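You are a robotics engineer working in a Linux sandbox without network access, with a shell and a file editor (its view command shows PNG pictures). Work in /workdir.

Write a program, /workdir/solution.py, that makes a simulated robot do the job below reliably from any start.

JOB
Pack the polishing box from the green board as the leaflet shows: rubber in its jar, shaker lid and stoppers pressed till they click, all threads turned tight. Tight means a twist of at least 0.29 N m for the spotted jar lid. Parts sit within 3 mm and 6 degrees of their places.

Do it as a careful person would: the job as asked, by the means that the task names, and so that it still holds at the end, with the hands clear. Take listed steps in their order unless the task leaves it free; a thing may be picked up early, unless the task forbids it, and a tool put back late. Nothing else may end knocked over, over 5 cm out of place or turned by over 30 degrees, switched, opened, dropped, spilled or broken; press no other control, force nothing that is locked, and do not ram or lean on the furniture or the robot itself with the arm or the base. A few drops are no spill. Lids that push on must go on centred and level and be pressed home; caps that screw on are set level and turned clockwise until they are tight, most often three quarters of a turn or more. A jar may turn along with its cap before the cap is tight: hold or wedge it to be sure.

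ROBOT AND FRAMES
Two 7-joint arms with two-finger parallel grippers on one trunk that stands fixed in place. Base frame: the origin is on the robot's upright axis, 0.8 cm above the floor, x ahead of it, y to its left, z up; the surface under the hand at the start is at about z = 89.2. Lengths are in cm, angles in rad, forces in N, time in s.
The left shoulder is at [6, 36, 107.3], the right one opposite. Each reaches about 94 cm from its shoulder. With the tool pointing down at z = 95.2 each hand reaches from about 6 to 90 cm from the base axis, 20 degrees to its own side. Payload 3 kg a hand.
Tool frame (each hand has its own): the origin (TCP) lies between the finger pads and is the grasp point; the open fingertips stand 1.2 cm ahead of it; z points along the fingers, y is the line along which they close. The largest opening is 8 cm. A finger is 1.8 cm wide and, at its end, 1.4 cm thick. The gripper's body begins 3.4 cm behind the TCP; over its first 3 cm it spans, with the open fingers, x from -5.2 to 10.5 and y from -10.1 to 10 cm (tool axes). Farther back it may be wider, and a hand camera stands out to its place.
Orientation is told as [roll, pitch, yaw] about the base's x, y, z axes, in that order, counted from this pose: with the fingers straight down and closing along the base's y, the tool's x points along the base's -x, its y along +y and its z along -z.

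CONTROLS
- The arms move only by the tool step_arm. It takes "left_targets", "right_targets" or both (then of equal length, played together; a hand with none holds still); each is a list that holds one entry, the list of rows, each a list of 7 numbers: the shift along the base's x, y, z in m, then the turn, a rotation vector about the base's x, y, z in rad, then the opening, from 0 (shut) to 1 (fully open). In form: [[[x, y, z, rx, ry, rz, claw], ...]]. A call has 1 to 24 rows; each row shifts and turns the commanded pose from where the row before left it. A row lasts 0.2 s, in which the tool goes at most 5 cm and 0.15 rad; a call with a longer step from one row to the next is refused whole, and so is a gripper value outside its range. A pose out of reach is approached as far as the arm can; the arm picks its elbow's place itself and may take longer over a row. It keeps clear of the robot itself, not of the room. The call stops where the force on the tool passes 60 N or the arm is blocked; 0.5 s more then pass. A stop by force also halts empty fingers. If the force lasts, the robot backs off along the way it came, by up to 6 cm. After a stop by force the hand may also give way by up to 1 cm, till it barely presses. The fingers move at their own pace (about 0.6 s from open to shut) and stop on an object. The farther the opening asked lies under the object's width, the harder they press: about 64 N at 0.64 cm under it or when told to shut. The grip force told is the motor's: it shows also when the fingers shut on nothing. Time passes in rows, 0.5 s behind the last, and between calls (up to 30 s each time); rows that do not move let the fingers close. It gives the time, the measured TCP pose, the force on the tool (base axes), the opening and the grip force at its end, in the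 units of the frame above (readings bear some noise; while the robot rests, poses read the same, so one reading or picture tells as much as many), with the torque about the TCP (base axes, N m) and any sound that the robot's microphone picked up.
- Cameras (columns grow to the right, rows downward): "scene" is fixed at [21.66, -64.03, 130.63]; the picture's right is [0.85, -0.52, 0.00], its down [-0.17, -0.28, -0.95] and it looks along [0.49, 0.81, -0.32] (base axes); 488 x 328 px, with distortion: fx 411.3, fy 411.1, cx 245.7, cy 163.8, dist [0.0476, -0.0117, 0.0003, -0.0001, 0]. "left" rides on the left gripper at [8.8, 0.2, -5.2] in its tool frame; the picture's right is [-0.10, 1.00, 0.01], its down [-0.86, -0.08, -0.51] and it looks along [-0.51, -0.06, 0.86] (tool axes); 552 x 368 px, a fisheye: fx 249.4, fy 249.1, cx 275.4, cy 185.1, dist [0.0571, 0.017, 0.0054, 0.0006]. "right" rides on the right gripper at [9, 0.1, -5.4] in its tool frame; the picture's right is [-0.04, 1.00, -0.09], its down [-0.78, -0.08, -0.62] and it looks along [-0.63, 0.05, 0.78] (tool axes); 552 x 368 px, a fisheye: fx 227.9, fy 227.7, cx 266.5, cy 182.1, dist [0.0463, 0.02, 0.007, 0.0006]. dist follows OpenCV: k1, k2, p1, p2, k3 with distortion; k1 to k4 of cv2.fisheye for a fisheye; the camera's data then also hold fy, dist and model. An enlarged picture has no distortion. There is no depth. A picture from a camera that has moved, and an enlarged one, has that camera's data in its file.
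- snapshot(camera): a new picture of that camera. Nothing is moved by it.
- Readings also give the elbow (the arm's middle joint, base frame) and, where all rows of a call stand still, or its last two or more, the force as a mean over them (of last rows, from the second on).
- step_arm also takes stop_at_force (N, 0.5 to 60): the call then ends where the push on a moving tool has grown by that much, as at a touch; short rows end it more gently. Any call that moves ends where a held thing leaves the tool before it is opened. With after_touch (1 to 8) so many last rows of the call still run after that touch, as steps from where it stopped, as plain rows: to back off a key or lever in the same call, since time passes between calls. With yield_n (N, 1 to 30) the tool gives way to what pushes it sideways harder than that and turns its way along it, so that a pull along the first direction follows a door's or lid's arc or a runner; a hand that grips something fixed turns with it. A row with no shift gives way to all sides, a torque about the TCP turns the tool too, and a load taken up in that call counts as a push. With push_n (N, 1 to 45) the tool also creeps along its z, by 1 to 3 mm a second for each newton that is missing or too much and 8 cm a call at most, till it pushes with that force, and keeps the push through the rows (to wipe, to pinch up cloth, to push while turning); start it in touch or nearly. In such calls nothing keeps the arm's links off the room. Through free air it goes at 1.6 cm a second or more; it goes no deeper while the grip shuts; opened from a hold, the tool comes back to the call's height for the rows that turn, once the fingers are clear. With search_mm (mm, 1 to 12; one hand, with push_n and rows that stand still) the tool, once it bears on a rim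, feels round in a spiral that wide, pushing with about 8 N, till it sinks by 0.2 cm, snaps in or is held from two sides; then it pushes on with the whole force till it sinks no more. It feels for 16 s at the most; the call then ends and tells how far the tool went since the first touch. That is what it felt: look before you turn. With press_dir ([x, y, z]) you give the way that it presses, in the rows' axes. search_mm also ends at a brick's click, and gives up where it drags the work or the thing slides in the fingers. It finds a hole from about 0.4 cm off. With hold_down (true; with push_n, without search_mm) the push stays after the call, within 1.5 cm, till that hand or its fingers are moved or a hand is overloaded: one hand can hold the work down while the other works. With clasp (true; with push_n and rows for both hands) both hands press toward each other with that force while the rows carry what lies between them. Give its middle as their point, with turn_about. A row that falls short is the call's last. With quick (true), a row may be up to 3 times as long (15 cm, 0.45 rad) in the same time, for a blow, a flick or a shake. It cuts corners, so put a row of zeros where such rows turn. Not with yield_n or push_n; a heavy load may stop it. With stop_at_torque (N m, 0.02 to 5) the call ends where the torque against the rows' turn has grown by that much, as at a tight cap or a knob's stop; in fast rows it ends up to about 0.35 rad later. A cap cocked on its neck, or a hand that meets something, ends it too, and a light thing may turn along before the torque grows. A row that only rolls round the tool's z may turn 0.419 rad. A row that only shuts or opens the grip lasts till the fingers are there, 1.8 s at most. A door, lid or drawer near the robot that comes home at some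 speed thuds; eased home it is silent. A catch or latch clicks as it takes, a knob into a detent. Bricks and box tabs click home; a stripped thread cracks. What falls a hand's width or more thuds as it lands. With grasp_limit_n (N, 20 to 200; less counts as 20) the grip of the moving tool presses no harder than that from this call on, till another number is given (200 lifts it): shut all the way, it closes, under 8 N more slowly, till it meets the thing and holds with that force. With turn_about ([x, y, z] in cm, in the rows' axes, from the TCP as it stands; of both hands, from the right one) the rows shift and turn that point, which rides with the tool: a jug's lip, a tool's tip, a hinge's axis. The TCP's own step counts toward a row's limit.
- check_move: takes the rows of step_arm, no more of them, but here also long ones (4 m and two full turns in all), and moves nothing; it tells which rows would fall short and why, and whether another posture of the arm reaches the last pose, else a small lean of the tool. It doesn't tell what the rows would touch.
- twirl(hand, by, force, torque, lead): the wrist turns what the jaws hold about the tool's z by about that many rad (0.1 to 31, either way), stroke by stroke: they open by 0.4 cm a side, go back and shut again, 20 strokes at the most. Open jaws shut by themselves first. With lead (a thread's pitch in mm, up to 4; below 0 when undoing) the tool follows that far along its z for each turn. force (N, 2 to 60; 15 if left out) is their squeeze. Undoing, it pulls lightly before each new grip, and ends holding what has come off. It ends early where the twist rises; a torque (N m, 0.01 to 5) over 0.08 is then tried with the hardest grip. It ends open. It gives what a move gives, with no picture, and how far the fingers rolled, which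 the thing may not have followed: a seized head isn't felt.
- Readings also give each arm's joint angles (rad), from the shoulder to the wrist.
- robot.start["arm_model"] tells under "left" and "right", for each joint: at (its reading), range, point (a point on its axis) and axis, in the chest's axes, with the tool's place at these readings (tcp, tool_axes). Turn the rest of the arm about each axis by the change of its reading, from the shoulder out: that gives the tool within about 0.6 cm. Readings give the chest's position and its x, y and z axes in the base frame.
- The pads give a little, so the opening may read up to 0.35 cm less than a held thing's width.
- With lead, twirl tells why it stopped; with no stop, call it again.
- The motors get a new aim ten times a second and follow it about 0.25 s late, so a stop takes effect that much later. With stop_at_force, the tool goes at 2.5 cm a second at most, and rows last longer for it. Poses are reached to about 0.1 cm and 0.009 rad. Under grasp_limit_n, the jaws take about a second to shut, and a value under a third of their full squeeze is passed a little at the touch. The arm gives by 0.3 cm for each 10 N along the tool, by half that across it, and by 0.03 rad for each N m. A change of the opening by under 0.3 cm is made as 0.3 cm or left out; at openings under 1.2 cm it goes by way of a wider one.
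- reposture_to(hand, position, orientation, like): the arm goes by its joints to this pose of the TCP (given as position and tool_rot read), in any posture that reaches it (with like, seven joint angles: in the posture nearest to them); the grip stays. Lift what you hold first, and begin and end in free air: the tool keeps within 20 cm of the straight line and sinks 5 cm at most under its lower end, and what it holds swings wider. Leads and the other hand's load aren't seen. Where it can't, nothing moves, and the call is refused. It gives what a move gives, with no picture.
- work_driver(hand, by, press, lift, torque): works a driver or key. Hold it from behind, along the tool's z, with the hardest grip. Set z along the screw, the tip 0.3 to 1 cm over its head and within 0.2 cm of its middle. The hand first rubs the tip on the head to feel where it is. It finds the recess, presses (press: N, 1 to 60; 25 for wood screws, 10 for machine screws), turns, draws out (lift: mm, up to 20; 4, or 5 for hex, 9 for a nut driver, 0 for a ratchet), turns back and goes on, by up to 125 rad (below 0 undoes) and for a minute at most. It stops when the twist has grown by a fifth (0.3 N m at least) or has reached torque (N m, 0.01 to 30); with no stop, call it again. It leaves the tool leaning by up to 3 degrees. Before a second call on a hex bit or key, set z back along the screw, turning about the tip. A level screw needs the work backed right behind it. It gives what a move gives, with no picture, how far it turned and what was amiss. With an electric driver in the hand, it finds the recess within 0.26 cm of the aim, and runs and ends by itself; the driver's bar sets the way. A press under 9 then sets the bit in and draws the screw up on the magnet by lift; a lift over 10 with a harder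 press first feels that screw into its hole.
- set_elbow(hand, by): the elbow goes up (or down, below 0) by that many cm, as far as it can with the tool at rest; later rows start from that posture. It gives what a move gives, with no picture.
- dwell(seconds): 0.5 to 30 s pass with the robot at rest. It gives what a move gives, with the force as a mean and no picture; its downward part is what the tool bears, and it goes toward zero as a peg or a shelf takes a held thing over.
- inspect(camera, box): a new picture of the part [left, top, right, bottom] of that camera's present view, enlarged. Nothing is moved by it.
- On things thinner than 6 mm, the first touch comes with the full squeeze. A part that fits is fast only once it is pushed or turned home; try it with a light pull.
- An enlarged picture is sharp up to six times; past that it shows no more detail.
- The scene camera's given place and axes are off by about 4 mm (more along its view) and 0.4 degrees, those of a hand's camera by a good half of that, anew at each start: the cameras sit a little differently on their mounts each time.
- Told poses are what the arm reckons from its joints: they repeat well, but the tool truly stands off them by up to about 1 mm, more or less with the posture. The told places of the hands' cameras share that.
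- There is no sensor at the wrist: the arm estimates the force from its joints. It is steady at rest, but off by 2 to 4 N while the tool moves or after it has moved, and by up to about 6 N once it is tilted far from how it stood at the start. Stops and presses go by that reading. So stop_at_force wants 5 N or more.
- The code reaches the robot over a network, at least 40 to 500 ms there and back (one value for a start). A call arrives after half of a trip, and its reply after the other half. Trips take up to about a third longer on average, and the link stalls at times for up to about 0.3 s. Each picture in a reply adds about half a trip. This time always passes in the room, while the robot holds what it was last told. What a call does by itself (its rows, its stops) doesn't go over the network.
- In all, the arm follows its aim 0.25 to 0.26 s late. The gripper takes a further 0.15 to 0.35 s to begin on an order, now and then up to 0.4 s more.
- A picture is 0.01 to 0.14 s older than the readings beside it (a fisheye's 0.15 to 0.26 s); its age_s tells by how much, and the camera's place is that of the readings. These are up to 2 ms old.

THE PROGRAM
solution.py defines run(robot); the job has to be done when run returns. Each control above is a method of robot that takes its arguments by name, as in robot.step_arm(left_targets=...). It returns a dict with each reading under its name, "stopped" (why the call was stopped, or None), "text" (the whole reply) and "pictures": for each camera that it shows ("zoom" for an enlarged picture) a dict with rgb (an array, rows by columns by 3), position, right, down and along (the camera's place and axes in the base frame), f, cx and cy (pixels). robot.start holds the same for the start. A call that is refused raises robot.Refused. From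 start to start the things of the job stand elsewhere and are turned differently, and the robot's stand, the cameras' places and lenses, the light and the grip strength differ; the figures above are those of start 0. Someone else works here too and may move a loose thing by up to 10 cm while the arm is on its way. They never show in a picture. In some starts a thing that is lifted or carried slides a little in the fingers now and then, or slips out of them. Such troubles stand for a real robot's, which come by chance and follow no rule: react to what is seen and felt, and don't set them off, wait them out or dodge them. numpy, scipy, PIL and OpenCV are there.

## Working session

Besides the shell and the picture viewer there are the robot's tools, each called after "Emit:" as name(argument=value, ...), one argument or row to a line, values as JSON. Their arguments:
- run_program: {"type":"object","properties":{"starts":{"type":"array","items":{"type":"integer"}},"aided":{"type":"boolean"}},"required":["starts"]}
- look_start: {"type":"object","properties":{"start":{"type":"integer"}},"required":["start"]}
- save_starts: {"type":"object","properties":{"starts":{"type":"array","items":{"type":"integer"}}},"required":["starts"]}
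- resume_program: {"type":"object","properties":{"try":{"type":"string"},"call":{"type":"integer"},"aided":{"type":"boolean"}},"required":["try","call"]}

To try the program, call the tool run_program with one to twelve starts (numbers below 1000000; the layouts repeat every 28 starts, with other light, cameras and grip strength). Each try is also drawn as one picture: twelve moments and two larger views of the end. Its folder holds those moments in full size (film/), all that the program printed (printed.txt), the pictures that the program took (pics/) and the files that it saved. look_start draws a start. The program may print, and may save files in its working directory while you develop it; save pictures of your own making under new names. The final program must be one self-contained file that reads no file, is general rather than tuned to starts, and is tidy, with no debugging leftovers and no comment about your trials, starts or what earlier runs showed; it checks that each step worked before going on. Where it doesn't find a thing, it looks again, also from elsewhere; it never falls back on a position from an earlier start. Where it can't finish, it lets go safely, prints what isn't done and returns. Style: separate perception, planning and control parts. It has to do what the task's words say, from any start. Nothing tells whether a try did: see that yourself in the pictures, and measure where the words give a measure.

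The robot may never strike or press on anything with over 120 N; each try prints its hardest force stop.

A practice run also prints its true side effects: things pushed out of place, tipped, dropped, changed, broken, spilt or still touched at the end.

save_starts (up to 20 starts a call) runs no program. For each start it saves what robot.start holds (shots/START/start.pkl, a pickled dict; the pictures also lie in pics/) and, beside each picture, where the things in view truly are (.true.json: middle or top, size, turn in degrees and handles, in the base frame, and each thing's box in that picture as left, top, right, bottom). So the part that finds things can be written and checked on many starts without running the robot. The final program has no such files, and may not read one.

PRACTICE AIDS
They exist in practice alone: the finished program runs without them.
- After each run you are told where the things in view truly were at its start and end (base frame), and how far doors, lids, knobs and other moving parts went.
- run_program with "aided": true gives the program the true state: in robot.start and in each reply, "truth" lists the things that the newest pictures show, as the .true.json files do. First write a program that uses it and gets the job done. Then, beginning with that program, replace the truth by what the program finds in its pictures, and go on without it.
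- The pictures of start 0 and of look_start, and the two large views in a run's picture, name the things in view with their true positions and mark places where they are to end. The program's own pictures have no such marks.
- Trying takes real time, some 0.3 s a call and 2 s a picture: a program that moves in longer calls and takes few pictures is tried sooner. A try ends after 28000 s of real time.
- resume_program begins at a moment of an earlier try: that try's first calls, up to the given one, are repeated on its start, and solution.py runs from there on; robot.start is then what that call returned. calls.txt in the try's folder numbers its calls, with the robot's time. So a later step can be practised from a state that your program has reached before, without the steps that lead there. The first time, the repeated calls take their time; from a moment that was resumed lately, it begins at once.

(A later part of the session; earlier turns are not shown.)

```bash
cd /workdir && sed -n 680,1080p solution.py
```

```text
        self.centre = np.array([picture["cx"], picture["cy"]])
        self.size = np.array(self.rgb.shape[1::-1])
        self.model, self.dist = picture.get("model"), picture.get("dist")
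        self.hand, self.tool, self.opening, self.scale = hand, tool, opening, picture["f"] / distance
        self.smooth = cv2.GaussianBlur(self.rgb.astype(np.float32), (0, 0), 0.7) @ CHANNELS.T
        self.maps = {}

    def project(self, points, pose=None):
        q = (pose or self.pose).local(points)
        if self.model == "fisheye":
            r = np.maximum(norm(q[..., :2]), 1e-9)
            angle = np.minimum(np.arctan2(r, q[..., 2]), 1.5)
            scale = angle * np.polyval([*self.dist[::-1], 1], angle ** 2) / r
        else:
            scale = 1 / np.maximum(q[..., 2], 0.1)
            if self.model:
                r2 = np.minimum((norm(q[..., :2]) * scale) ** 2, 2)
                scale = scale * (1 + self.dist[0] * r2 + self.dist[1] * r2 ** 2)
        return q[..., :2] * scale[..., None] * self.focal + self.centre

    def cast(self, pixels, heights):
        """The points at these heights that the pixels of an enlarged picture show."""
        rays = np.c_[(pixels - self.centre) / self.focal, np.ones(len(pixels))] @ self.pose.R.T
        return self.pose.p + rays * ((heights - self.pose.p[2]) / rays[:, 2])[:, None]

    def scale_at(self, point):
        """Pixels per cm at this point."""
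        return self.focal[0] / max(self.pose.local(point)[2], 1.0)

    def frames(self, points):
        pixels = self.project(points)
        return ((pixels > 3) & (pixels < self.size - 4)).all(-1)

    def stencil(self, points, width):
        """A mask of the pixels within about width cm of the points."""
        mask = np.zeros(self.rgb.shape[:2], np.uint8)
        columns, rows = np.round(self.project(points[self.frames(points)])).astype(int).T
        mask[rows, columns] = 1
        return cv2.dilate(mask, disc(width * self.scale + 0.5))

    def shows(self, points):
        """Which points lie inside the picture and are not behind the camera's own hand."""
        seen = self.frames(points)
        if self.tool is not None:
            low, high = np.array(finger_boxes(self.opening) + [PALM]).transpose(1, 0, 2)
            seen &= ~crosses_box(self.tool.local(points)[..., None, :], self.tool.local(self.pose.p),
                                 low - 0.12, high + 0.12).any(-1)
        return seen

    def snap(self, points, tangents, reach):
        """Looks across each edge point for the nearest clear edge within reach pixels.

        Gives the pixels found, the edges' normals in the picture and weights from 0 to 1.
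        """
        pixels = self.project(points)
        along = unit(self.project(points + 0.01 * tangents) - pixels)
        across = along[:, ::-1] * [1, -1]
        offsets = np.arange(-np.ceil(reach) - 2, np.ceil(reach) + 2.1, 0.5)
        spots = (pixels[:, None, None] + offsets[:, None, None] * across[:, None, None]
                 + np.arange(-3, 3.1, 1.5)[:, None] * along[:, None, None])
        profile = sample(self.smooth, spots).mean(2)
        contrast = norm(profile[:, 4:] - profile[:, :-4]) / (profile[..., 0].mean(1)[:, None] + 12)
        left, middle, right, offsets = contrast[:, :-2], contrast[:, 1:-1], contrast[:, 2:], offsets[3:-3]
        clear = middle ** 2 / (middle ** 2 + 0.07 ** 2) * ((middle >= left) & (middle > right))
        best = (clear * middle ** 0.2 * np.exp(-(offsets / reach) ** 2)).argmax(1)
        left, middle, right, clear = (a[np.arange(len(best)), best] for a in (left, middle, right, clear))
        fine = np.clip(0.25 * (left - right) / np.minimum(left - 2 * middle + right, -1e-6), -0.25, 0.25)
        return pixels + (offsets[best] + fine)[:, None] * across, across, clear


def sample(image, pixels):
    """The image's values at these pixels, interpolated."""
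    count = pixels.size // 2
    padded = np.zeros((count // 256 + 1, 256, 2), np.float32)
    padded.reshape(-1, 2)[:count] = pixels.reshape(-1, 2)
    values = cv2.remap(image, padded, None, cv2.INTER_LINEAR, borderMode=cv2.BORDER_REPLICATE)
    return values.reshape(-1, *image.shape[2:])[:count].reshape(*pixels.shape[:-1], *image.shape[2:])


def edge_map(view, slack):
    """For eight directions, how clear an edge runs within slack pixels of each pixel."""
    slack = int(np.clip(round(slack), 1, 16))
    if ("edges", slack) not in view.maps:
        image = cv2.GaussianBlur(view.smooth, (0, 0), 0.5 + 0.1 * slack)
        light = cv2.blur(image[..., 0], (9, 9)) + 12
        dx, dy = (cv2.Sobel(image, -1, *order, scale=0.25 + 0.012 * slack) for order in ((1, 0), (0, 1)))
        xx, yy, xy = (np.sum(a * b, -1) / light ** 2 for a, b in ((dx, dx), (dy, dy), (dx, dy)))
        layers = []
        for angle in np.arange(8) * np.pi / 4:
            aligned = np.maximum((xx - yy) * np.float32(np.cos(angle)) + 2 * xy * np.float32(np.sin(angle)), 0)
            layer = aligned ** 3 / ((xx + yy) ** 2 + 1e-12) / (xx + yy + 0.07 ** 2)
            widened = cv2.dilate((255 * layer).astype(np.uint8), disc(slack - 1))
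            layers.append(cv2.GaussianBlur(widened, (0, 0), 0.5 * slack))
        view.maps["edges", slack] = np.stack(layers)
    return view.maps["edges", slack]


def edge_votes(view, points, tangents, shifts, slack):
    """How well the edges show in the view for each shift of them, allowing slack cm."""
    layers = edge_map(view, slack * view.scale_at(points.mean(0)))
    along = view.project(points + 0.01 * tangents) - view.project(points)
    layer = np.round(heading_of(along) * 8 / np.pi + 4).astype(int) % 8
    pixels = np.round(view.project(points + shifts[:, None])).astype(int)
    inside = ((pixels >= 0) & (pixels < view.size)).all(-1)
    pixels = pixels * inside[..., None]
    return np.where(inside, layers[layer, pixels[..., 1], pixels[..., 0]], 70).mean(1) / 255


def edge_equations(view, points, tangents, reach):
    """For each edge point: how the picture's edge moves with the point, the misfit in pixels,
    and a weight that fades for faint and for distant edges."""
    found, across, clear = view.snap(points, tangents, reach)
    pixels = view.project(points)
    slopes = np.stack([np.sum((view.project(points + 0.01 * e) - pixels) * across, -1) / 0.01 for e in np.eye(3)], -1)
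    misfit = np.sum((found - pixels) * across, -1)
    return slopes, misfit, clear / (1 + (2 * misfit / reach) ** 2) ** 2


def pocket_edges(names, spacing):
    return joined(POCKETS[name].edge(DECK, spacing) for name in names)


def find_baize(views, height):
    """The rough pose of the green board in wide pictures, or None."""
    cells = grid(np.arange(10, 130), np.arange(-90, 90), [height])
    votes = []
    for view in views:
        red, green, blue = np.log(cv2.GaussianBlur(view.rgb, (0, 0), 1).astype(np.float32) + 8).transpose(2, 0, 1)
        greenness = np.clip((green - 0.6 * red - 0.4 * blue - 0.08) / 0.08, 0, 1) * (green > red) * (green > blue)
        votes.append(sample(greenness, view.project(cells)) * view.shows(cells))
    votes = np.sqrt(np.mean(votes, 0)).reshape(120, 180).astype(np.float32)
    best, found = 0.25, None
    for yaw in np.radians(np.arange(-180, 0, 2)):
        local = abs(grid(np.arange(-36, 37), np.arange(-36, 37), [0]) @ turn(yaw * Z))[:, :2]
        baize = (local < np.array(BAIZE_SIZE) / 2).all(1)
        free = baize & (local > np.array(BOX_SIZE[:2]) / 2).any(1)
        border = ~baize & (local < np.array(BAIZE_SIZE) / 2 + 4).all(1)
        match = cv2.filter2D(votes, -1, (free / free.sum() - border / free.sum()).reshape(73, 73))
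        if match.max() > best:
            best, found = match.max(), Pose(cells[match.argmax()], turn(yaw * Z))
    return found


def board_edges(spacing):
    return joined([area.edge(area.height, spacing) for area in RACKS]
                  + [hole.edge(hole.rim, spacing) for hole in RACK_HOLES]
                  + [area.edge(0, 3 * spacing) for area in (BOARD, BAIZE)])


def search_drawing(guess, points, tangents, view, shifts, yaws):
    """Of these shifts and turns of a set of edges, the pose at which the view shows them best."""
    poses = [guess.turned(turn(yaw * Z)) for yaw in np.radians(yaws)]
    votes = np.array([edge_votes(view, pose.apply(points), tangents @ pose.R.T, shifts, 0.3) for pose in poses])
    which, shift = np.unravel_index(votes.argmax(), votes.shape)
    return poses[which].shifted(shifts[shift])


def find_box(view, guess):
    """The empty box's pose from its pockets in one picture, searched near the guess, or None."""
    sight = guess.apply(DECK * Z) - view.pose.p
    places = grid(steps(-5, 5, 0.4), steps(-5, 5, 0.4), [0])
    shifts = np.vstack([places + rise * sight / sight[2] for rise in (-2, -0.7, 0.7, 2)])
    box = search_drawing(guess, *pocket_edges(POCKETS, 1.2), view, shifts, np.r_[-12:13:2, 168:193:2])
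    box, match = fit_drawing(box, *pocket_edges(POCKETS, 0.3), [view], (10, 10, 8, 6, 4, 3, 2), 5.0)
    return box if match > 0.5 else None


def fit_drawing(pose, points, tangents, views, reaches, rise, hidden=None):
    """Fits place and heading of a level set of edges, whose height may be off by about rise.

    Gives the pose and the share of the edges that were found.
    """
    start, match = pose, 0.0
    stiffness = np.array([0.01, 0.01, (3 / rise) ** 2, 1.0])
    seen = [view.shows(pose.apply(points)) for view in views]
    if hidden:
        seen = [shown & ~hidden(pose.apply(points), view.pose.p) for view, shown in zip(views, seen)]
    if np.sum(seen) < 25:
        return pose, match
    for reach in reaches:
        rows, misfits, weights = [], [], []
        for view, shown in zip(views, seen):
            placed = pose.apply(points[shown])
            slopes, misfit, weight = edge_equations(view, placed, tangents[shown] @ pose.R.T, reach)
            rows.append(np.c_[slopes, np.cross(placed - pose.p, slopes)[:, 2]])
            misfits.append(misfit)
            weights.append(weight)
        rows, misfits, weights = np.vstack(rows), np.concatenate(misfits), np.concatenate(weights)
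        change = np.linalg.solve(rows.T * weights @ rows + np.diag(stiffness),
                                 rows.T @ (weights * misfits) + stiffness * np.r_[start.p - pose.p, 0])
        pose, match = pose.turned(turn(change[3] * Z)).shifted(change[:3]), weights.mean()
    return pose, match


def box_edges(scene, spacing):
    """The box's rim and those of its empty pockets."""
    empty = set(POCKETS) - {step.kind.name for step in scene.done}
    return joined([WALLS.edge(WALLS.height, 2.5 * spacing), INSET.edge(INSET.rim, 2.5 * spacing)]
                  + [POCKETS[name].edge(DECK, spacing) for name in sorted(empty)])


def fit_frame(scene, guess, edges, view):
    """The pose of box or board, with these edges, within a few mm of the guess; and the match."""
    return fit_drawing(guess, *edges, [view], 1.2 + np.geomspace(0.4, 0.06, 6) * view.scale, 0.005, scene.hides)


def track_frame(scene, last, edges, view):
    """The pose of box or board, which may have been pushed some way since it was last seen; or None."""
    seen = ~scene.hides(last.apply(edges[0]), view.pose.p)
    shifts = grid(steps(-4, 4, 0.25), steps(-4, 4, 0.25), [0])
    guess = search_drawing(last, *(values[seen][::3] for values in edges), view, shifts, np.arange(-8, 9))
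    pose, match = max((fit_frame(scene, start, edges, view) for start in (last, guess)), key=lambda fit: fit[1])
    return pose if match > 0.45 else None


def find_leaflet(views, pose):
    """The pose of the leaflet, searched near this one, or None."""
    points, tangents = polygon_points(LEAFLET.corners, 0.5)
    shifts = grid(steps(-8, 8, 0.3), steps(-4, 4, 0.3), [0]) @ pose.R.T
    inward = -unit(points)
    votes = np.zeros(len(shifts))
    for view in views:
        seen = view.shows(pose.apply(points))
        rims = [pose.apply((points + step * inward)[seen]) for step in (0.5, -0.5)]
        inner, outer = (sample(view.smooth[..., 0], view.project(rim + shifts[:, None])) for rim in rims)
        votes += np.log((inner + 10) / (outer + 10)).clip(0, 0.8).sum(1)
    pose, match = fit_drawing(pose.shifted(shifts[votes.argmax()]), points, tangents, views, (8, 6, 4, 3), 0.1)
    return pose if match > 0.25 else None


def calibrate(views, box):
    """Finds how a hand's camera truly sits, from its views of the box, whose height is known.

    Gives the camera's offset from its told pose, and the box's pose.
    """
    points, tangents = pocket_edges(POCKETS, 0.25)
    sightings = []
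    for view in views:
        pose, match = fit_drawing(box, points, tangents, [view], (22, 22, 16, 12, 8, 6, 4, 3, 2), 5.0)
        if match > 0.5:
            seen = view.shows(pose.apply(points))
            sightings.append((view, points[seen], *view.snap(pose.apply(points[seen]), tangents[seen] @ pose.R.T, 2)))

    def unpack(x):
        return Pose(x[:3], turn(x[3:6])), box.turned(turn(x[8] * Z)).shifted([x[6], x[7], 0])

    def misfits(x):
        offset, pose = unpack(x)
        pixels = [clear * np.sum((view.project(pose.apply(local), view.told * offset) - found) * across, -1)
                  for view, local, found, across, clear in sightings]
        return np.concatenate(pixels + [x / spread])

    spread = np.array([0.3, 0.3, 0.3, 0.006, 0.006, 0.006, 2, 2, 0.1])
    return unpack(optimize.least_squares(misfits, np.zeros(9), x_scale=spread, loss="soft_l1").x)



def paint_map(view, paint):
    """How well each pixel agrees with a paint, from 0 to 1."""
    if paint not in view.maps:
        soft = cv2.GaussianBlur(view.rgb.astype(np.float32), (0, 0), 0.8)
        hue, saturation, value = cv2.split(cv2.cvtColor(soft, cv2.COLOR_RGB2HSV))
        hues, saturations, values = PAINTS[paint]
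        off_hue = np.maximum(abs((hue - np.mean(hues) + 180) % 360 - 180) - np.ptp(hues) / 2, 0)
        misfit = ((np.radians(off_hue) * saturation / 0.07) ** 2
                  + ((saturation - saturation.clip(*saturations)) / 0.08) ** 2
                  + (np.log((value + 1) / (value.clip(*values) + 1)) / 0.25) ** 2)
        view.maps[paint] = np.exp(-misfit).astype(np.float32)
        if paint == "spotted":
            view.maps[paint] = np.minimum(2 * cv2.GaussianBlur(view.maps[paint], (0, 0), 0.3 * view.scale), 1)
        if paint in ("frill", "spotted"):
            view.maps[paint] *= speckle_map(view)
    return view.maps[paint]


def speckle_map(view):
    """How clearly the brightness round each pixel varies in all directions, from 0 to 1."""
    light = cv2.GaussianBlur(np.log(view.smooth[..., 0] + 10), (0, 0), 0.05 * view.scale)
    dx, dy = (cv2.Sobel(light, -1, *order, scale=view.scale / 8) for order in ((1, 0), (0, 1)))
    xx, yy, xy = (cv2.GaussianBlur(product, (0, 0), 0.3 * view.scale) for product in (dx * dx, dy * dy, dx * dy))
    weakest = np.sqrt(abs(xx + yy - np.hypot(xx - yy, 2 * xy)) / 2)
    return np.clip((weakest - 0.13) / 0.17, 0, 1)


def fixed_edges(view, scene):
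    """A mask of the edges of the board and the box in the view."""
    if "fixed" not in view.maps:
        edges = [(area, area.rim) for area in TERRACES + HOLES] + [(area, area.height) for area in TERRACES]
        points = np.vstack([scene.frame(area).apply(area.edge(z, 0.05)[0]) for area, z in edges])
        view.maps["fixed"] = view.stencil(points, 0.15)
    return view.maps["fixed"]


FAINT, LIKELY, SURE = 0.38, 0.5, 0.75


class Finder:
    """Finds one part in a set of views. Where it is expected, glare or shade may hide its paints."""

    def __init__(self, scene, part, views, expected=False):
        self.scene, self.part, self.views, self.expected = scene, part, views, expected
        self.kind, self.look = part.kind, part.kind.look

    def shown(self, view, points):
        return view.shows(points) & ~self.scene.hides(points, view.pose.p, self.part)

    def outline(self, view, pose):
        """The points and tangents of the outline that the view can show, and their share of it."""
        points, tangents = self.look.outline(pose.local(view.pose.p), 0.06 * self.look.reach)
        points, tangents = pose.apply(points), tangents @ pose.R.T
        end_on = abs(np.sum(tangents * unit(points - view.pose.p), -1)) > 0.96
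        seen = self.shown(view, points) & ~end_on & (sample(fixed_edges(view, self.scene), view.project(points)) == 0)
        return points[seen], tangents[seen], seen.sum() / max(len(seen), 1)

    def paint_votes(self, view, pose, shifts, thorough=False):
        """How well the part's paints show in the view, for each shift of it."""
        look, eye = self.look, pose.local(view.pose.p)
        points, paints = look.skin[look.dabs], look.paints[look.dabs]
        weights = np.maximum(np.sum(unit(eye - points) * look.normals[look.dabs], -1) - 0.2, 0)
        weights[weights > 0] *= ~look.hides(points[weights > 0], eye)
        if thorough:
            weights *= self.shown(view, pose.apply(points))
        votes, shares = [np.full(len(shifts), 0.3)], [0.01]
        for paint in set(paints[weights > 0]):
            these = (paints == paint) & (weights > 0)
            found = sample(paint_map(view, paint), view.project(pose.apply(points[these]) + shifts[:, None]))
            votes.append(found @ weights[these] / weights[these].sum())
            shares.append(weights[these].sum() ** 0.7)
        return (np.exp(np.average(np.log(np.array(votes) + 0.15), 0, shares)) - 0.15).clip(0)

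    def match(self, pose):
        """How well the views show the part's outline and paints at this pose, from 0 to 1."""
        scores, shares = [0.0], [0.1 * np.clip(len(self.views), 1, 3)]
        for view in self.views:
            points, tangents, share = self.outline(view, pose)
            if len(points) > 5:
                edges = edge_equations(view, points, tangents, 1.5 + 0.12 * view.scale_at(pose.p))[2].mean()
                paints = self.paint_votes(view, pose, np.zeros((1, 3)), True)[0]
                if self.expected:
                    paints = 0.4 + 0.6 * paints
                elif self.kind is RUBBER:
                    edges *= self.ends_there(view, pose)
                scores.append(edges * np.sqrt(paints))
                shares.append(share)
        return np.average(scores, weights=shares) / self.kind.clarity

    @staticmethod
    def ends_there(view, pose):
        """Near 1 if no frill shows round the rubber's own, as it would for a larger rubber."""
        top = pose.apply(2.2 * Z)
        rings = np.vstack([radius * level(np.arange(32) * np.pi / 16)[:, :2] for radius in (2.3, 2.6, 2.9)])
        pixels = view.project(top) + view.scale_at(top) * rings
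        outside = sample(view.stencil(pose.apply(RUBBER.look.skin), 0.4), pixels) == 0
        beyond = np.mean(outside & (sample(paint_map(view, "frill"), pixels) > 0.8))
        return np.clip((0.2 - beyond) / 0.15, 0, 1)

    def fit(self, prior, spread, frame=np.eye(3), reaches=(0.5, 0.35, 0.25, 0.15, 0.1, 0.1)):
        """Fits the outline; spread tells how far it may shift and turn along the frame's axes."""
        pose, axes = prior, np.kron(np.eye(2), frame)
        stiffness = axes / np.square(spread) @ axes.T
        for reach in reaches:
            system, pull = stiffness.copy(), stiffness @ np.r_[prior.p - pose.p, rotvec_of(prior.R @ pose.R.T)]
            for view in self.views:
                points, tangents, _ = self.outline(view, pose)
                if len(points) > 5:
                    scale = view.scale_at(pose.p)
                    slopes, misfit, weight = edge_equations(view, points, tangents, 1.2 + reach * scale)
                    rows = np.c_[slopes, np.cross(points - pose.p, slopes)]
                    weight = 0.2 * weight / (0.4 + 0.025 * scale) ** 2
                    system, pull = system + rows.T * weight @ rows, pull + rows.T @ (weight * misfit)
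            change = np.linalg.solve(system, pull)
            pose = pose.turned(turn(change[3:])).shifted(change[:3])
        return pose

    def search(self):
        """The best match anywhere in the views, and its pose."""
        spots = self.footings()
        sources = [(self.seat_guesses(), len(HOLES))]
        sources += [(self.guesses(rest, spots), 4 if len(self.headings(rest)) == 1 else 1) for rest in self.kind.rests]
        best = 0.0, None
        for count, enough in ((2, 0.8), (4, 0.75), (8, 0.65), (16, 0)):
            guesses = [guess for source, share in sources for guess in itertools.islice(source, count * share)]
            guesses.sort(key=lambda guess: -guess[0])
            poses = (pose for votes, pose in guesses if votes > max(0.35 * self.kind.clarity, 0.7 * guesses[0][0]))
            for pose in itertools.islice(filter(self.has_room, poses), 4):
                views = [view for view in self.views if view.frames(pose.p)]
                score, pose = Finder(self.scene, self.part, views).refine(pose)
                if score > best[0] and self.has_room(pose):
                    best = score, pose
            if best[0] > enough:
                break
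        return best

    def footings(self):
        """Points that a part can stand on; near a step in the ground, on both of its levels."""
        places = grid(steps(-56, 56, 0.35), steps(-38, 32, 0.35))
        floors = [(BOARD, TABLE, places[~BOARD.covers(1.08 * places)])]
        floors += [(area, area.height, places[area.covers(places - np.sign(places - area.centre))])
                   for area in (BOARD, *RACKS, INSET)]
        spots = np.vstack([self.scene.frame(area).apply(np.insert(these, 2, z, 1)) for area, z, these in floors])
        if self.scene.leaflet is not None:
```

```bash
cd /workdir && sed -n 1080,1490p solution.py
```

```text
        if self.scene.leaflet is not None:
            spots = spots[~LEAFLET.contains(self.scene.leaflet.local(spots + Z))]
        return spots[np.sum([view.frames(spots + Z) for view in self.views], 0) >= min(2, len(self.views))]

    @cached_property
    def marks(self):
        """For each view, how much of the part's paints, and of unexplained edges, lies round each pixel."""
        def around(image, size):
            window = (int(size) | 1,) * 2
            return cv2.blur(cv2.blur(image.astype(np.float32), window), window).clip(0)

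        maps, extent = [], norm(self.look.skin[self.look.dabs].std(0))
        known = np.vstack([part.pose.apply(part.kind.look.skin) for part in self.scene.others(self.part)] + [-Z])
        for view in self.views:
            free = 1 - view.stencil(known, 0.3)
            edges = edge_map(view, 1).max(0) / 255 * free * (1 - cv2.dilate(fixed_edges(view, self.scene), disc(1)))
            paints = [around(paint_map(view, paint) * free, 1.8 * extent * view.scale) + 0.005
                      for paint in set(self.look.paints[self.look.dabs])]
            maps.append(np.sqrt(np.max(paints, 0) * np.min(paints, 0)).clip(0, 0.3)
                        * around(edges ** 2, 1.8 * extent * view.scale).clip(0, 0.08))
        return maps

    def headings(self, rest):
        """The headings worth trying for the part when it rests so."""
        if isinstance(self.look, Brick):
            return np.arange(12) * np.pi / 12
        return [0] if abs(rest[2, 2]) > 0.99 else steps(0, 2 * np.pi, min(1.2 / self.look.reach, 0.5))[1:]

    def guesses(self, rest, spots):
        """The best rough pose in each patch of the ground, likeliest patch first, with its votes."""
        centres = spots + self.kind.shape.lift(rest) * Z
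        middles = centres + (self.look.skin[self.look.dabs].mean(0) @ rest[2]) * Z
        seen = np.array([view.frames(middles) for view in self.views])
        marks = np.array([sample(marks, view.project(middles)) for view, marks in zip(self.views, self.marks)])
        hints = (marks ** 0.25 * seen).sum(0) / (seen.sum(0) + 0.5)
        likely = np.argsort(-hints)[:np.sum(hints > 0.5 * hints.max())]
        while len(likely):
            patch = (abs(centres[likely] - centres[likely[0]]) < (3.5 if len(self.headings(rest)) == 1 else 2.2)).all(1)
            yield self.best_guess(rest, centres[likely[patch]])
            likely = likely[~patch]

    def best_guess(self, rest, centres):
        """The votes and the rough pose for the part resting so, with its middle at one of these neighbouring points."""
        poses = [Pose(centres[0], turn(heading * Z) @ rest) for heading in self.headings(rest)]
        votes = np.array([self.votes(pose, centres - centres[0]) for pose in poses])
        which, where = np.unravel_index(votes.argmax(), votes.shape)
        return votes.max(), Pose(centres[where], poses[which].R)

    def seat_guesses(self):
        """The part standing in each hole, and seated or lying on each of its hosts, with the votes for that."""
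        middle = self.kind.shape.height / 2
        poses = [self.scene.frame(hole) * Pose([*hole.centre, hole.height + middle]) for hole in HOLES]
        for pose in poses + [self.scene.box * step.place for step in self.hosted]:
            yield self.votes(pose, np.zeros((1, 3)))[0], pose
        for step, rest in itertools.product(self.hosted, self.kind.rests):
            top = next(done.top for done in self.scene.done if done.kind is step.host)
            offsets = grid(steps(-0.7, 0.7, 0.35), steps(-0.7, 0.7, 0.35), [self.kind.shape.lift(rest)])
            yield self.best_guess(rest, self.scene.box.apply(offsets + [*top.centre, top.height]))

    @cached_property
    def hosted(self):
        """The open steps that put such a part on one that is packed."""
        hosts = [step.kind for step in self.scene.done]
        return [step for step in self.scene.pending(STEPS) if step.kind is self.kind and step.host in hosts]

    def votes(self, pose, shifts):
        """A quick, lenient match for each shift of the pose."""
        votes = [np.zeros(len(shifts))]
        for view in self.views:
            if view.frames(pose.p):
                points, tangents = self.look.outline(pose.local(view.pose.p), 0.14 * self.look.reach)
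                votes.append(edge_votes(view, pose.apply(points), tangents @ pose.R.T, shifts, 0.25)
                             * np.sqrt(self.paint_votes(view, pose, shifts)))
        return np.sum(votes, 0) / (len(votes) - 0.7)

    def refine(self, pose):
        """The match and exact pose near this one: resting flat, or aslant over a step in the ground."""
        loose = (1, 1, 0.6, 0.3, 0.3, 0.3)
        slants = [self.fit(pose, loose, reaches=(0.6, 0.5, 0.4, 0.3, 0.2, 0.15, 0.1))]
        flats = [self.fit(self.laid_flat(start), (1, 1, 0.03, 0.002, 0.002, 0.3)) for start in (pose, slants[0])]
        skin = slants[0].apply(self.kind.shape.skin[::10])
        ground = self.scene.ground(skin)
        uneven = np.ptp(ground) > 0.1
        if uneven:
            uphill = unit((ground - ground.mean()) @ skin * [1, 1, 0])
            slants.append(self.fit(Pose(slants[0].p, turn(0.35 * np.cross(uphill, Z)) @ flats[1].R), loose))
        scored = [(self.match(pose) * (1.0 if self.is_stable(pose) else 0.75), pose) for pose in flats]
        scored += [(self.match(pose) * (0.9 if uneven and self.is_stable(pose) else 0.7), pose) for pose in slants]
        return max(scored, key=lambda pair: pair[0])

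    def recheck(self):
        """The part's exact pose, from views taken on the way to it; None if it has gone from its spot."""
        known = self.part.pose
        clear = [view for view in self.views if self.outline(view, known)[2] > 0.25]
        if not clear:
            return known
        score, pose = self.refine(known)
        if len(clear) > 1:
            rival = Finder(self.scene, self.part, clear).search()
            score, pose = rival if rival[0] > score + 0.12 else (score, pose)
        latest = Finder(self.scene, self.part, clear[-1:], True).match(pose)
        return pose if min(score, 1.5 * latest) > FAINT and pose.is_near(known, 1.5, np.pi) else None

    def shows_down(self, depth, least=LIKELY):
        """Whether the views show the part down in its seat, not missing or caught on the rim, by depth higher."""
        pose = self.part.pose
        if self.kind.soft:
            return np.mean([self.paint_votes(view, pose, np.zeros((1, 3))) for view in self.views]) > 0.3
        play = (0.1, 0.1, 0.1, 0.02, 0.02, 0.02)
        seated, caught = (self.match(self.fit(pose.shifted(rise * Z), play)) for rise in (0, depth))
        return seated > max(caught, least)

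    def in_hand(self, held, bumped):
        """The part's pose in the frame of the tool that holds it.

        It may have slid or swung from held, the more likely so if it has bumped into something.
        """
        tool = self.views[0].tool
        if self.kind.soft or (not bumped and self.outline(self.views[0], tool * held)[2] < 0.3):
            return held
        fits = [(max(self.match(tool * held), FAINT - 0.1) + (0 if bumped else 0.15), tool * held)]
        for slide in (0, 0.4, 0.8, -0.4):
            pose = self.fit((tool * held).shifted(-slide * Z), (0.003, 0.003, 0.2, 0.001, 0.001, 0.001))
            fits.append((self.match(pose) - 0.1 * abs(slide), pose))
        for swings, slides, give in (((0,), (0, 0.5), 0.004), ((-0.2, 0, 0.2), (0, 0.6), 0.1),
                                     ((-0.9, -0.65, -0.4, 0.4, 0.65, 0.9), (0.3,), 0.1)):
            if max(score for score, _ in fits) < 0.9:
                for swing, slide in itertools.product(swings, slides):
                    guess = (tool * held.turned(turn(swing * Y), PAD_MIDDLE * Z)).shifted(-slide * Z)
                    pose = self.fit(guess, (0.15, 0.05, 0.15, 0.004, give, 0.004), tool.R)
                    fits.append((self.match(pose) - 0.15 - 0.1 * (abs(swing) + slide) - give / 2, pose))
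        return tool.inverse() * max(fits, key=lambda fit: fit[0])[1]

    def is_hosted(self, pose):
        return any(self.scene.is_seated(step, pose) for step in self.hosted)

    def is_stable(self, pose):
        """Whether the part rests on its host, or on the ground all round its middle without sinking into it."""
        if self.is_hosted(pose):
            return True
        skin = pose.apply(self.kind.shape.skin[::3])
        outward = 0.2 * unit((skin - pose.p) * [1, 1, 0])
        grounds = np.array([self.scene.ground(skin + shift) for shift in (-outward, outward)])
        feet = skin[skin[:, 2] < grounds.max(0) + 0.22] - pose.p
        return (len(feet) > 0 and (skin[:, 2] < grounds.min(0) - 0.3).mean() < 0.01
                and (feet @ level(np.arange(16) * np.pi / 8).T).max(0).min() > -0.15)

    def laid_flat(self, pose):
        """The nearest pose in which the part rests on level ground or on its host."""
        shape, up = self.kind.shape, pose.R[2]
        if isinstance(shape, Brick):
            ups = np.vstack([np.eye(3), -np.eye(3)])
        else:
            ups = np.array([rest[2, 2] * Z + norm(rest[2, :2]) * unit(up * [1, 1, 0]) for rest in self.kind.rests])
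        axes = shortest_turn(pose.R @ ups[(ups @ up).argmax()], Z) @ pose.R
        if self.is_hosted(pose):
            return Pose(pose.p, axes)
        heights = np.unique(self.scene.ground(pose.apply(shape.skin[::20]))) + shape.lift(axes)
        return Pose([*pose.p[:2], heights[abs(heights - pose.p[2]).argmin()]], axes)

    def has_room(self, pose):
        """Whether the part can lie so without reaching into the box or another thing."""
        points = pose.apply(0.8 * self.kind.shape.skin[::20])
        taken = points[:, 2] < self.scene.ground(points) - 1.2
        for shape, other in self.scene.solids(self.part):
            taken |= shape.contains(other.local(points))
        return taken.mean() < 0.08 or self.is_hosted(pose)


def sighted_place(scene, seat, view):
    """The seat's pose as this view shows the box, which takes a view from well above, or the part that it lies on."""
    if seat.step is None:
        return seat.pose
    box, match = fit_frame(scene, scene.box, box_edges(scene, 0.15), view)
    steep = scene.box.local(view.pose.p)[2] > DECK + (12 if seat.step.host else 5)
    place = (box if steep and match > 0.4 else scene.box) * seat.step.place
    for host in (part for part in scene.parts if part.kind is seat.step.host):
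        finder = Finder(scene, host, [view], True)
        pose = finder.fit(Pose([*place.p[:2], host.pose.p[2]], host.pose.R), (0.08, 0.08, 0.01, 0.001, 0.001, 0.001))
        if finder.match(pose) > LIKELY:
            place = Pose([*pose.p[:2], place.p[2]], place.R)
    return place


def find_clutter(scene, views):
    """Points on things that are not of the kit, from views of one area out of several directions."""
    known = np.vstack([pose.apply(shape.skin) for shape, pose in scene.solids()])
    clouds = [raised_points(scene, view, [other for other in views if other is not view], known) for view in views]
    points = np.vstack(clouds)
    foreign = KDTree(known[::3]).query(points, distance_upper_bound=1.5)[0] > 1.2
    points = points[foreign & (points[:, 2] > scene.ground(points) + 0.8)]
    support = np.sort([KDTree(cloud).query_ball_point(points, 0.7, return_length=True) for cloud in clouds], 0)
    points = points[support[-2] >= 8]
    return points[KDTree(points).query_ball_point(points, 2.0, return_length=True) >= 110]


def raised_points(scene, view, others, known):
    """Points above the ground at which the other views show the same pattern as this one."""
    def local_mean(image):
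        return cv2.blur(image, (7, 7))

    def pattern(source, warp):
        light = np.log(cv2.blur(source.smooth[..., 0], (3, 3)) + 15)
        image = cv2.warpPerspective(light, warp @ np.diag([2.0, 2.0, 1.0]), view.size // 2,
                                    flags=cv2.INTER_LINEAR | cv2.WARP_INVERSE_MAP)
        variance = np.maximum(local_mean(image ** 2) - local_mean(image) ** 2, 0)
        return image, local_mean(image), np.sqrt(variance + 0.03 ** 2)

    image, mean, spread = pattern(view, np.eye(3))
    heights = scene.box.p[2] + steps(TABLE, 16, 0.3)
    corners = grid([-1, 1], [-1, 1]) * 60 + view.size / 2
    agreement = np.ones((len(heights), *image.shape), np.float32)
    for (k, height), other in itertools.product(enumerate(heights), others):
        warp = cv2.getPerspectiveTransform(np.float32(corners), np.float32(other.project(view.cast(corners, height))))
        twin, twin_mean, twin_spread = pattern(other, warp)
        agreement[k] = np.minimum(agreement[k], (local_mean(image * twin) - mean * twin_mean) / (spread * twin_spread))
    explained = view.stencil(known, 0.7) | cv2.dilate(fixed_edges(view, scene), disc(0.5 * view.scale))
    rows, columns = np.nonzero(agreement.max(0) > np.maximum(agreement[:7].max(0) + 0.1, 0.72))
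    free = explained[2 * rows, 2 * columns] == 0
    return view.cast(2 * np.c_[columns, rows], heights[agreement.argmax(0)[rows, columns]])[free]

# ======================================================================================
# Planning
# ======================================================================================

def tool_axes(lean, spin):
    """The tool's axes: pointing down, spun about the vertical, then leant by a rotation vector."""
    return turn(lean) @ turn(spin * Z) @ DOWN


def lean_and_spin(R):
    lean = shortest_turn(-Z, R[:, 2])
    return rotvec_of(lean), heading_of(-(lean.T @ R)[:, 0])


@dataclass
class Postures:
    """Where an arm's joints lie for a batch of tool poses, and how awkward each pose is."""
    wrist: np.ndarray
    forearm: np.ndarray
    hinge: np.ndarray
    spare: np.ndarray
    cost: np.ndarray


class ArmModel:
    """One arm, taken to keep its elbow up."""

    def __init__(self, model, chest):
        points, axes = np.array(model["point"]), np.array(model["axis"])
        self.shoulder = chest + points[0]
        self.side = np.sign(self.shoulder[1])
        self.upper, self.fore = norm(points[3] - points[0]), norm(points[4] - points[3])
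        self.straight = model["at"][3] - angle_between(points[3] - points[0], points[4] - points[3])
        self.crank = np.arcsin(norm(np.cross(unit(points[4] - points[3]), axes[4])))
        hand = np.array(model["tcp"]) - points[4]
        self.length, self.offset = abs(hand @ axes[6]), norm(np.cross(hand, axes[6]))
        self.bend_range = model["range"][5]
        self.roll_range = np.sort(self.side * np.array(model["range"][6]))

    def postures(self, p, R):
        """Solves the arm for tool places p (n by 3) and axes R (n by 3 by 3)."""
        z = R[:, :, 2]
        flange = p - self.length * z - self.shoulder
        hinge = level(heading_of(flange) + np.pi / 2)
        for _ in range(8):
            wrist = flange - self.offset * unit(np.cross(z, hinge))
            stretch, out = norm(wrist), level(heading_of(wrist))
            cosine = (stretch ** 2 + self.fore ** 2 - self.upper ** 2) / (2 * stretch * self.fore)
            slope = (np.arcsin(wrist[:, 2] / stretch) - np.arccos(np.clip(cosine, -1, 1)))[:, None]
            forearm = np.cos(slope - self.crank) * out + np.sin(slope - self.crank) * Z
            normal, bent = np.cross(Z, out), np.cross(forearm, z)
            upright = np.sum(bent * normal, -1)
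            hinge = unit(hinge + unit(bent * np.where(upright < -0.7 * norm(bent), -1, 1)[:, None] + 0.05 * normal))
        twist = angle_between(hinge, normal)
        bend = angle_between(forearm, z) * np.sign(np.sum(bent * hinge, -1))
        roll = np.arctan2(-np.sum(np.cross(hinge, R[:, :, 1]) * z, -1), np.sum(hinge * R[:, :, 1], -1))
        roll_left = np.ptp(self.roll_range) / 2 - abs(wrap(roll - self.roll_range.mean()))
        spare = self.upper + self.fore - stretch
        cost = (1.2 * np.exp(-np.maximum(spare, 0) / 1.2) + 2 * np.exp(-np.maximum(roll_left, 0) / 0.3)
                + 0.3 * twist ** 2 * (1 + 3 * np.exp(-(bend / 0.6) ** 2)) + 0.6 * np.exp(-2 * bend))
        fits = (spare > 0.08) & (stretch > 28) & (roll_left > 0.1) & (twist < 2.2) & (bend > self.bend_range[0] + 0.1)
        return Postures(self.shoulder + wrist, forearm, hinge, spare, np.where(fits, cost, np.inf))

    def sag(self, tool, elbow):
        """How far the elbow lies below its highest place for this tool pose; on a stretched arm it counts double."""
        along = unit(self.postures(*stack([tool])).wrist[0] - self.shoulder)
        out = elbow - self.shoulder - (elbow - self.shoulder) @ along * along
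        return (norm(out) * norm(along[:2]) - out[2]) * 12 / np.clip(norm(out), 6, 12)

    def drawn_in(self, p, R, spare):
        """The tool places, each moved toward the shoulder till so much reach is left."""
        for _ in range(3):
            postures = self.postures(p, R)
            p = p - np.maximum(spare - postures.spare, 0)[:, None] * level(heading_of(postures.wrist - self.shoulder))
        return p

    def cloud(self, p, R):
        """Points on the underside of wrist and forearm, for each tool pose."""
        postures = self.postures(p, R)
        flange = p - self.length * R[:, :, 2]
        balls = [(flange - 3 * R[:, :, 2], 4.6), ((flange + postures.wrist) / 2, 4.8)]
        balls += [(postures.wrist - back * postures.forearm - inward * self.side * postures.hinge, radius)
                  for back, inward, radius in FOREARM]
        around = np.vstack([level(np.arange(12) * np.pi / 6), unit(level(np.arange(9) * np.pi / 4.5) - 0.8 * Z), -Z])
        return np.concatenate([centre[:, None] + radius * around for centre, radius in balls], 1)

    def attitude(self, tool):
        """The tool's lean and spin, the spin counted so that it lies within the wrist's range."""
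        lean, spin = lean_and_spin(tool.R)
        middle = heading_of(tool.p - self.length * tool.axis - self.shoulder) + self.roll_range.mean()
        return lean, middle + wrap(spin - middle)

    def sweep(self, start, end):
        """Poses from start to end that turn the wrist the way that it can go."""
        (lean0, spin0), (lean1, spin1) = self.attitude(start), self.attitude(end)
        count = max(norm(end.p - start.p) / 2.5, abs(spin1 - spin0) / 0.2, norm(lean1 - lean0) / 0.12, 1)
        return [Pose(start.p + t * (end.p - start.p),
                     tool_axes(lean0 + t * (lean1 - lean0), spin0 + t * (spin1 - spin0)))
                for t in steps(0, 1, 1 / count)]


def stack(poses):
    return np.array([pose.p for pose in poses]), np.array([pose.R for pose in poses])



class Relief:
    """A map of the heights of all that is on the table, but for the parts left out."""

    CELL, HALF = 0.125, np.array([72.0, 44.0])
    SURVEYED, UNSEEN = 50.0, 14.0

    def __init__(self, scene, *left_out, floor=TABLE):
        self.frame = scene.board
        self.size = (2 * self.HALF / self.CELL).astype(int)
        self.heights = np.full(self.size, TABLE, np.float32)
        self.add(scene.clutter)
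        self.heights = cv2.morphologyEx(self.heights, cv2.MORPH_CLOSE, np.ones((13, 13)))
        self.heights[abs(np.arange(self.size[0]) * self.CELL - self.HALF[0]) > self.SURVEYED] = self.UNSEEN
        for area in TERRACES:
            rim = (self.frame.local(scene.frame(area).apply(area.edge(0, 0.1)[0]))[:, :2] + self.HALF) / self.CELL
            rim -= 0.5 * np.sign(rim - rim.mean(0))
            cv2.fillPoly(self.heights, [rim[:, ::-1].astype(np.int32)], area.height)
        for shape, pose in scene.solids(*left_out):
            self.add(pose.apply(shape.skin))
        self.heights, self.widened = self.heights.clip(floor), {}

    def cells(self, x, y):
        rows, columns = (((v + np.float32(half)) / np.float32(self.CELL)).astype(np.int32).clip(0, size - 1)
                         for v, half, size in zip((x, y), self.HALF, self.size))
        return rows * self.size[1] + columns

    def add(self, points):
        x, y, z = self.frame.local(points).T
        np.maximum.at(self.heights.reshape(-1), self.cells(x, y), z.astype(np.float32))

    def around(self, cells, margin):
        """The greatest height within the margin of each cell."""
        if margin not in self.widened:
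            self.widened[margin] = cv2.dilate(self.heights, disc(margin / self.CELL)).reshape(-1)
        return self.widened[margin][cells]

    def depth(self, points, margin):
        """How far each point lies below the highest thing within the margin."""
        x, y, z = np.moveaxis(self.frame.local(points), -1, 0)
        return self.around(self.cells(x, y), margin) - z

    def sinkage(self, p, R, cloud, *margins):
        """For each margin and pose, the depth of the cloud's deepest point."""
        axes, places = (self.frame.R.T @ R).astype(np.float32), self.frame.local(p).astype(np.float32)
        x, y, z = (axes[:, k] @ cloud.T.astype(np.float32) + places[:, k, None] for k in range(3))
        cells = self.cells(x, y)
        return np.array([(self.around(cells, margin) - z).max(1) for margin in margins])

    def finger_sinkage(self, p, R, opening, *margins):
        half = R[:, :, 1] * np.reshape(opening, (-1, 1)) / 2
        depths = [self.sinkage(p + side * half, R, FINGER_CLOUD * [1, side, 1], *margins) for side in (-1, 1)]
        return np.maximum(*depths)

    def pinches(self, p, R, opening, width):
        """Whether the fingers touch something as they close from this opening to this width."""
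        openings = [width + share * (opening - width) for share in (0, 0.35, 0.7)]
        return np.any([self.finger_sinkage(p, R, between, 0)[0] > 0 for between in openings], 0)

    def room(self, arm, p, R, opening):
        """About how much room, up to 1 cm, the hand has at each pose; below 0 it would touch something.

        The body and the arm have to keep farther off than the fingers for the same figure.
        """
        margins = np.array([0.125, 0.25, 0.5, 1.0])
        room = np.minimum(margins[:, None], -1.5 * self.finger_sinkage(p, R, opening, *margins)).max(0)
        near = room > -1.2
        body = np.minimum(margins[:, None], -0.6 * self.sinkage(p[near], R[near], BODY_CLOUD, 0.5, 0.75, 1.0, 2.0))
        cloud = arm.cloud(p[near], R[near])
        links = [np.minimum(0.3 * margin ** 1.7, -0.4 * self.depth(cloud, margin).max(1)) for margin in (1.0, 2.0)]
        room[near] = np.min([room[near], body.max(0), np.max(links, 0)], 0)
        return room


GAP, LEAST_ROOM = 0.3, 0.12
RESTING, MISHAP, CLEARING, AWKWARD, BLOCKED = 1.0, 1.5, 2.5, 3.5, 20.0


@dataclass
class Seat:
    """Where a part is to be put down.

    It goes straight down by depth to get there, and may be let go as much as short above it.
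    """
    pose: Pose
```

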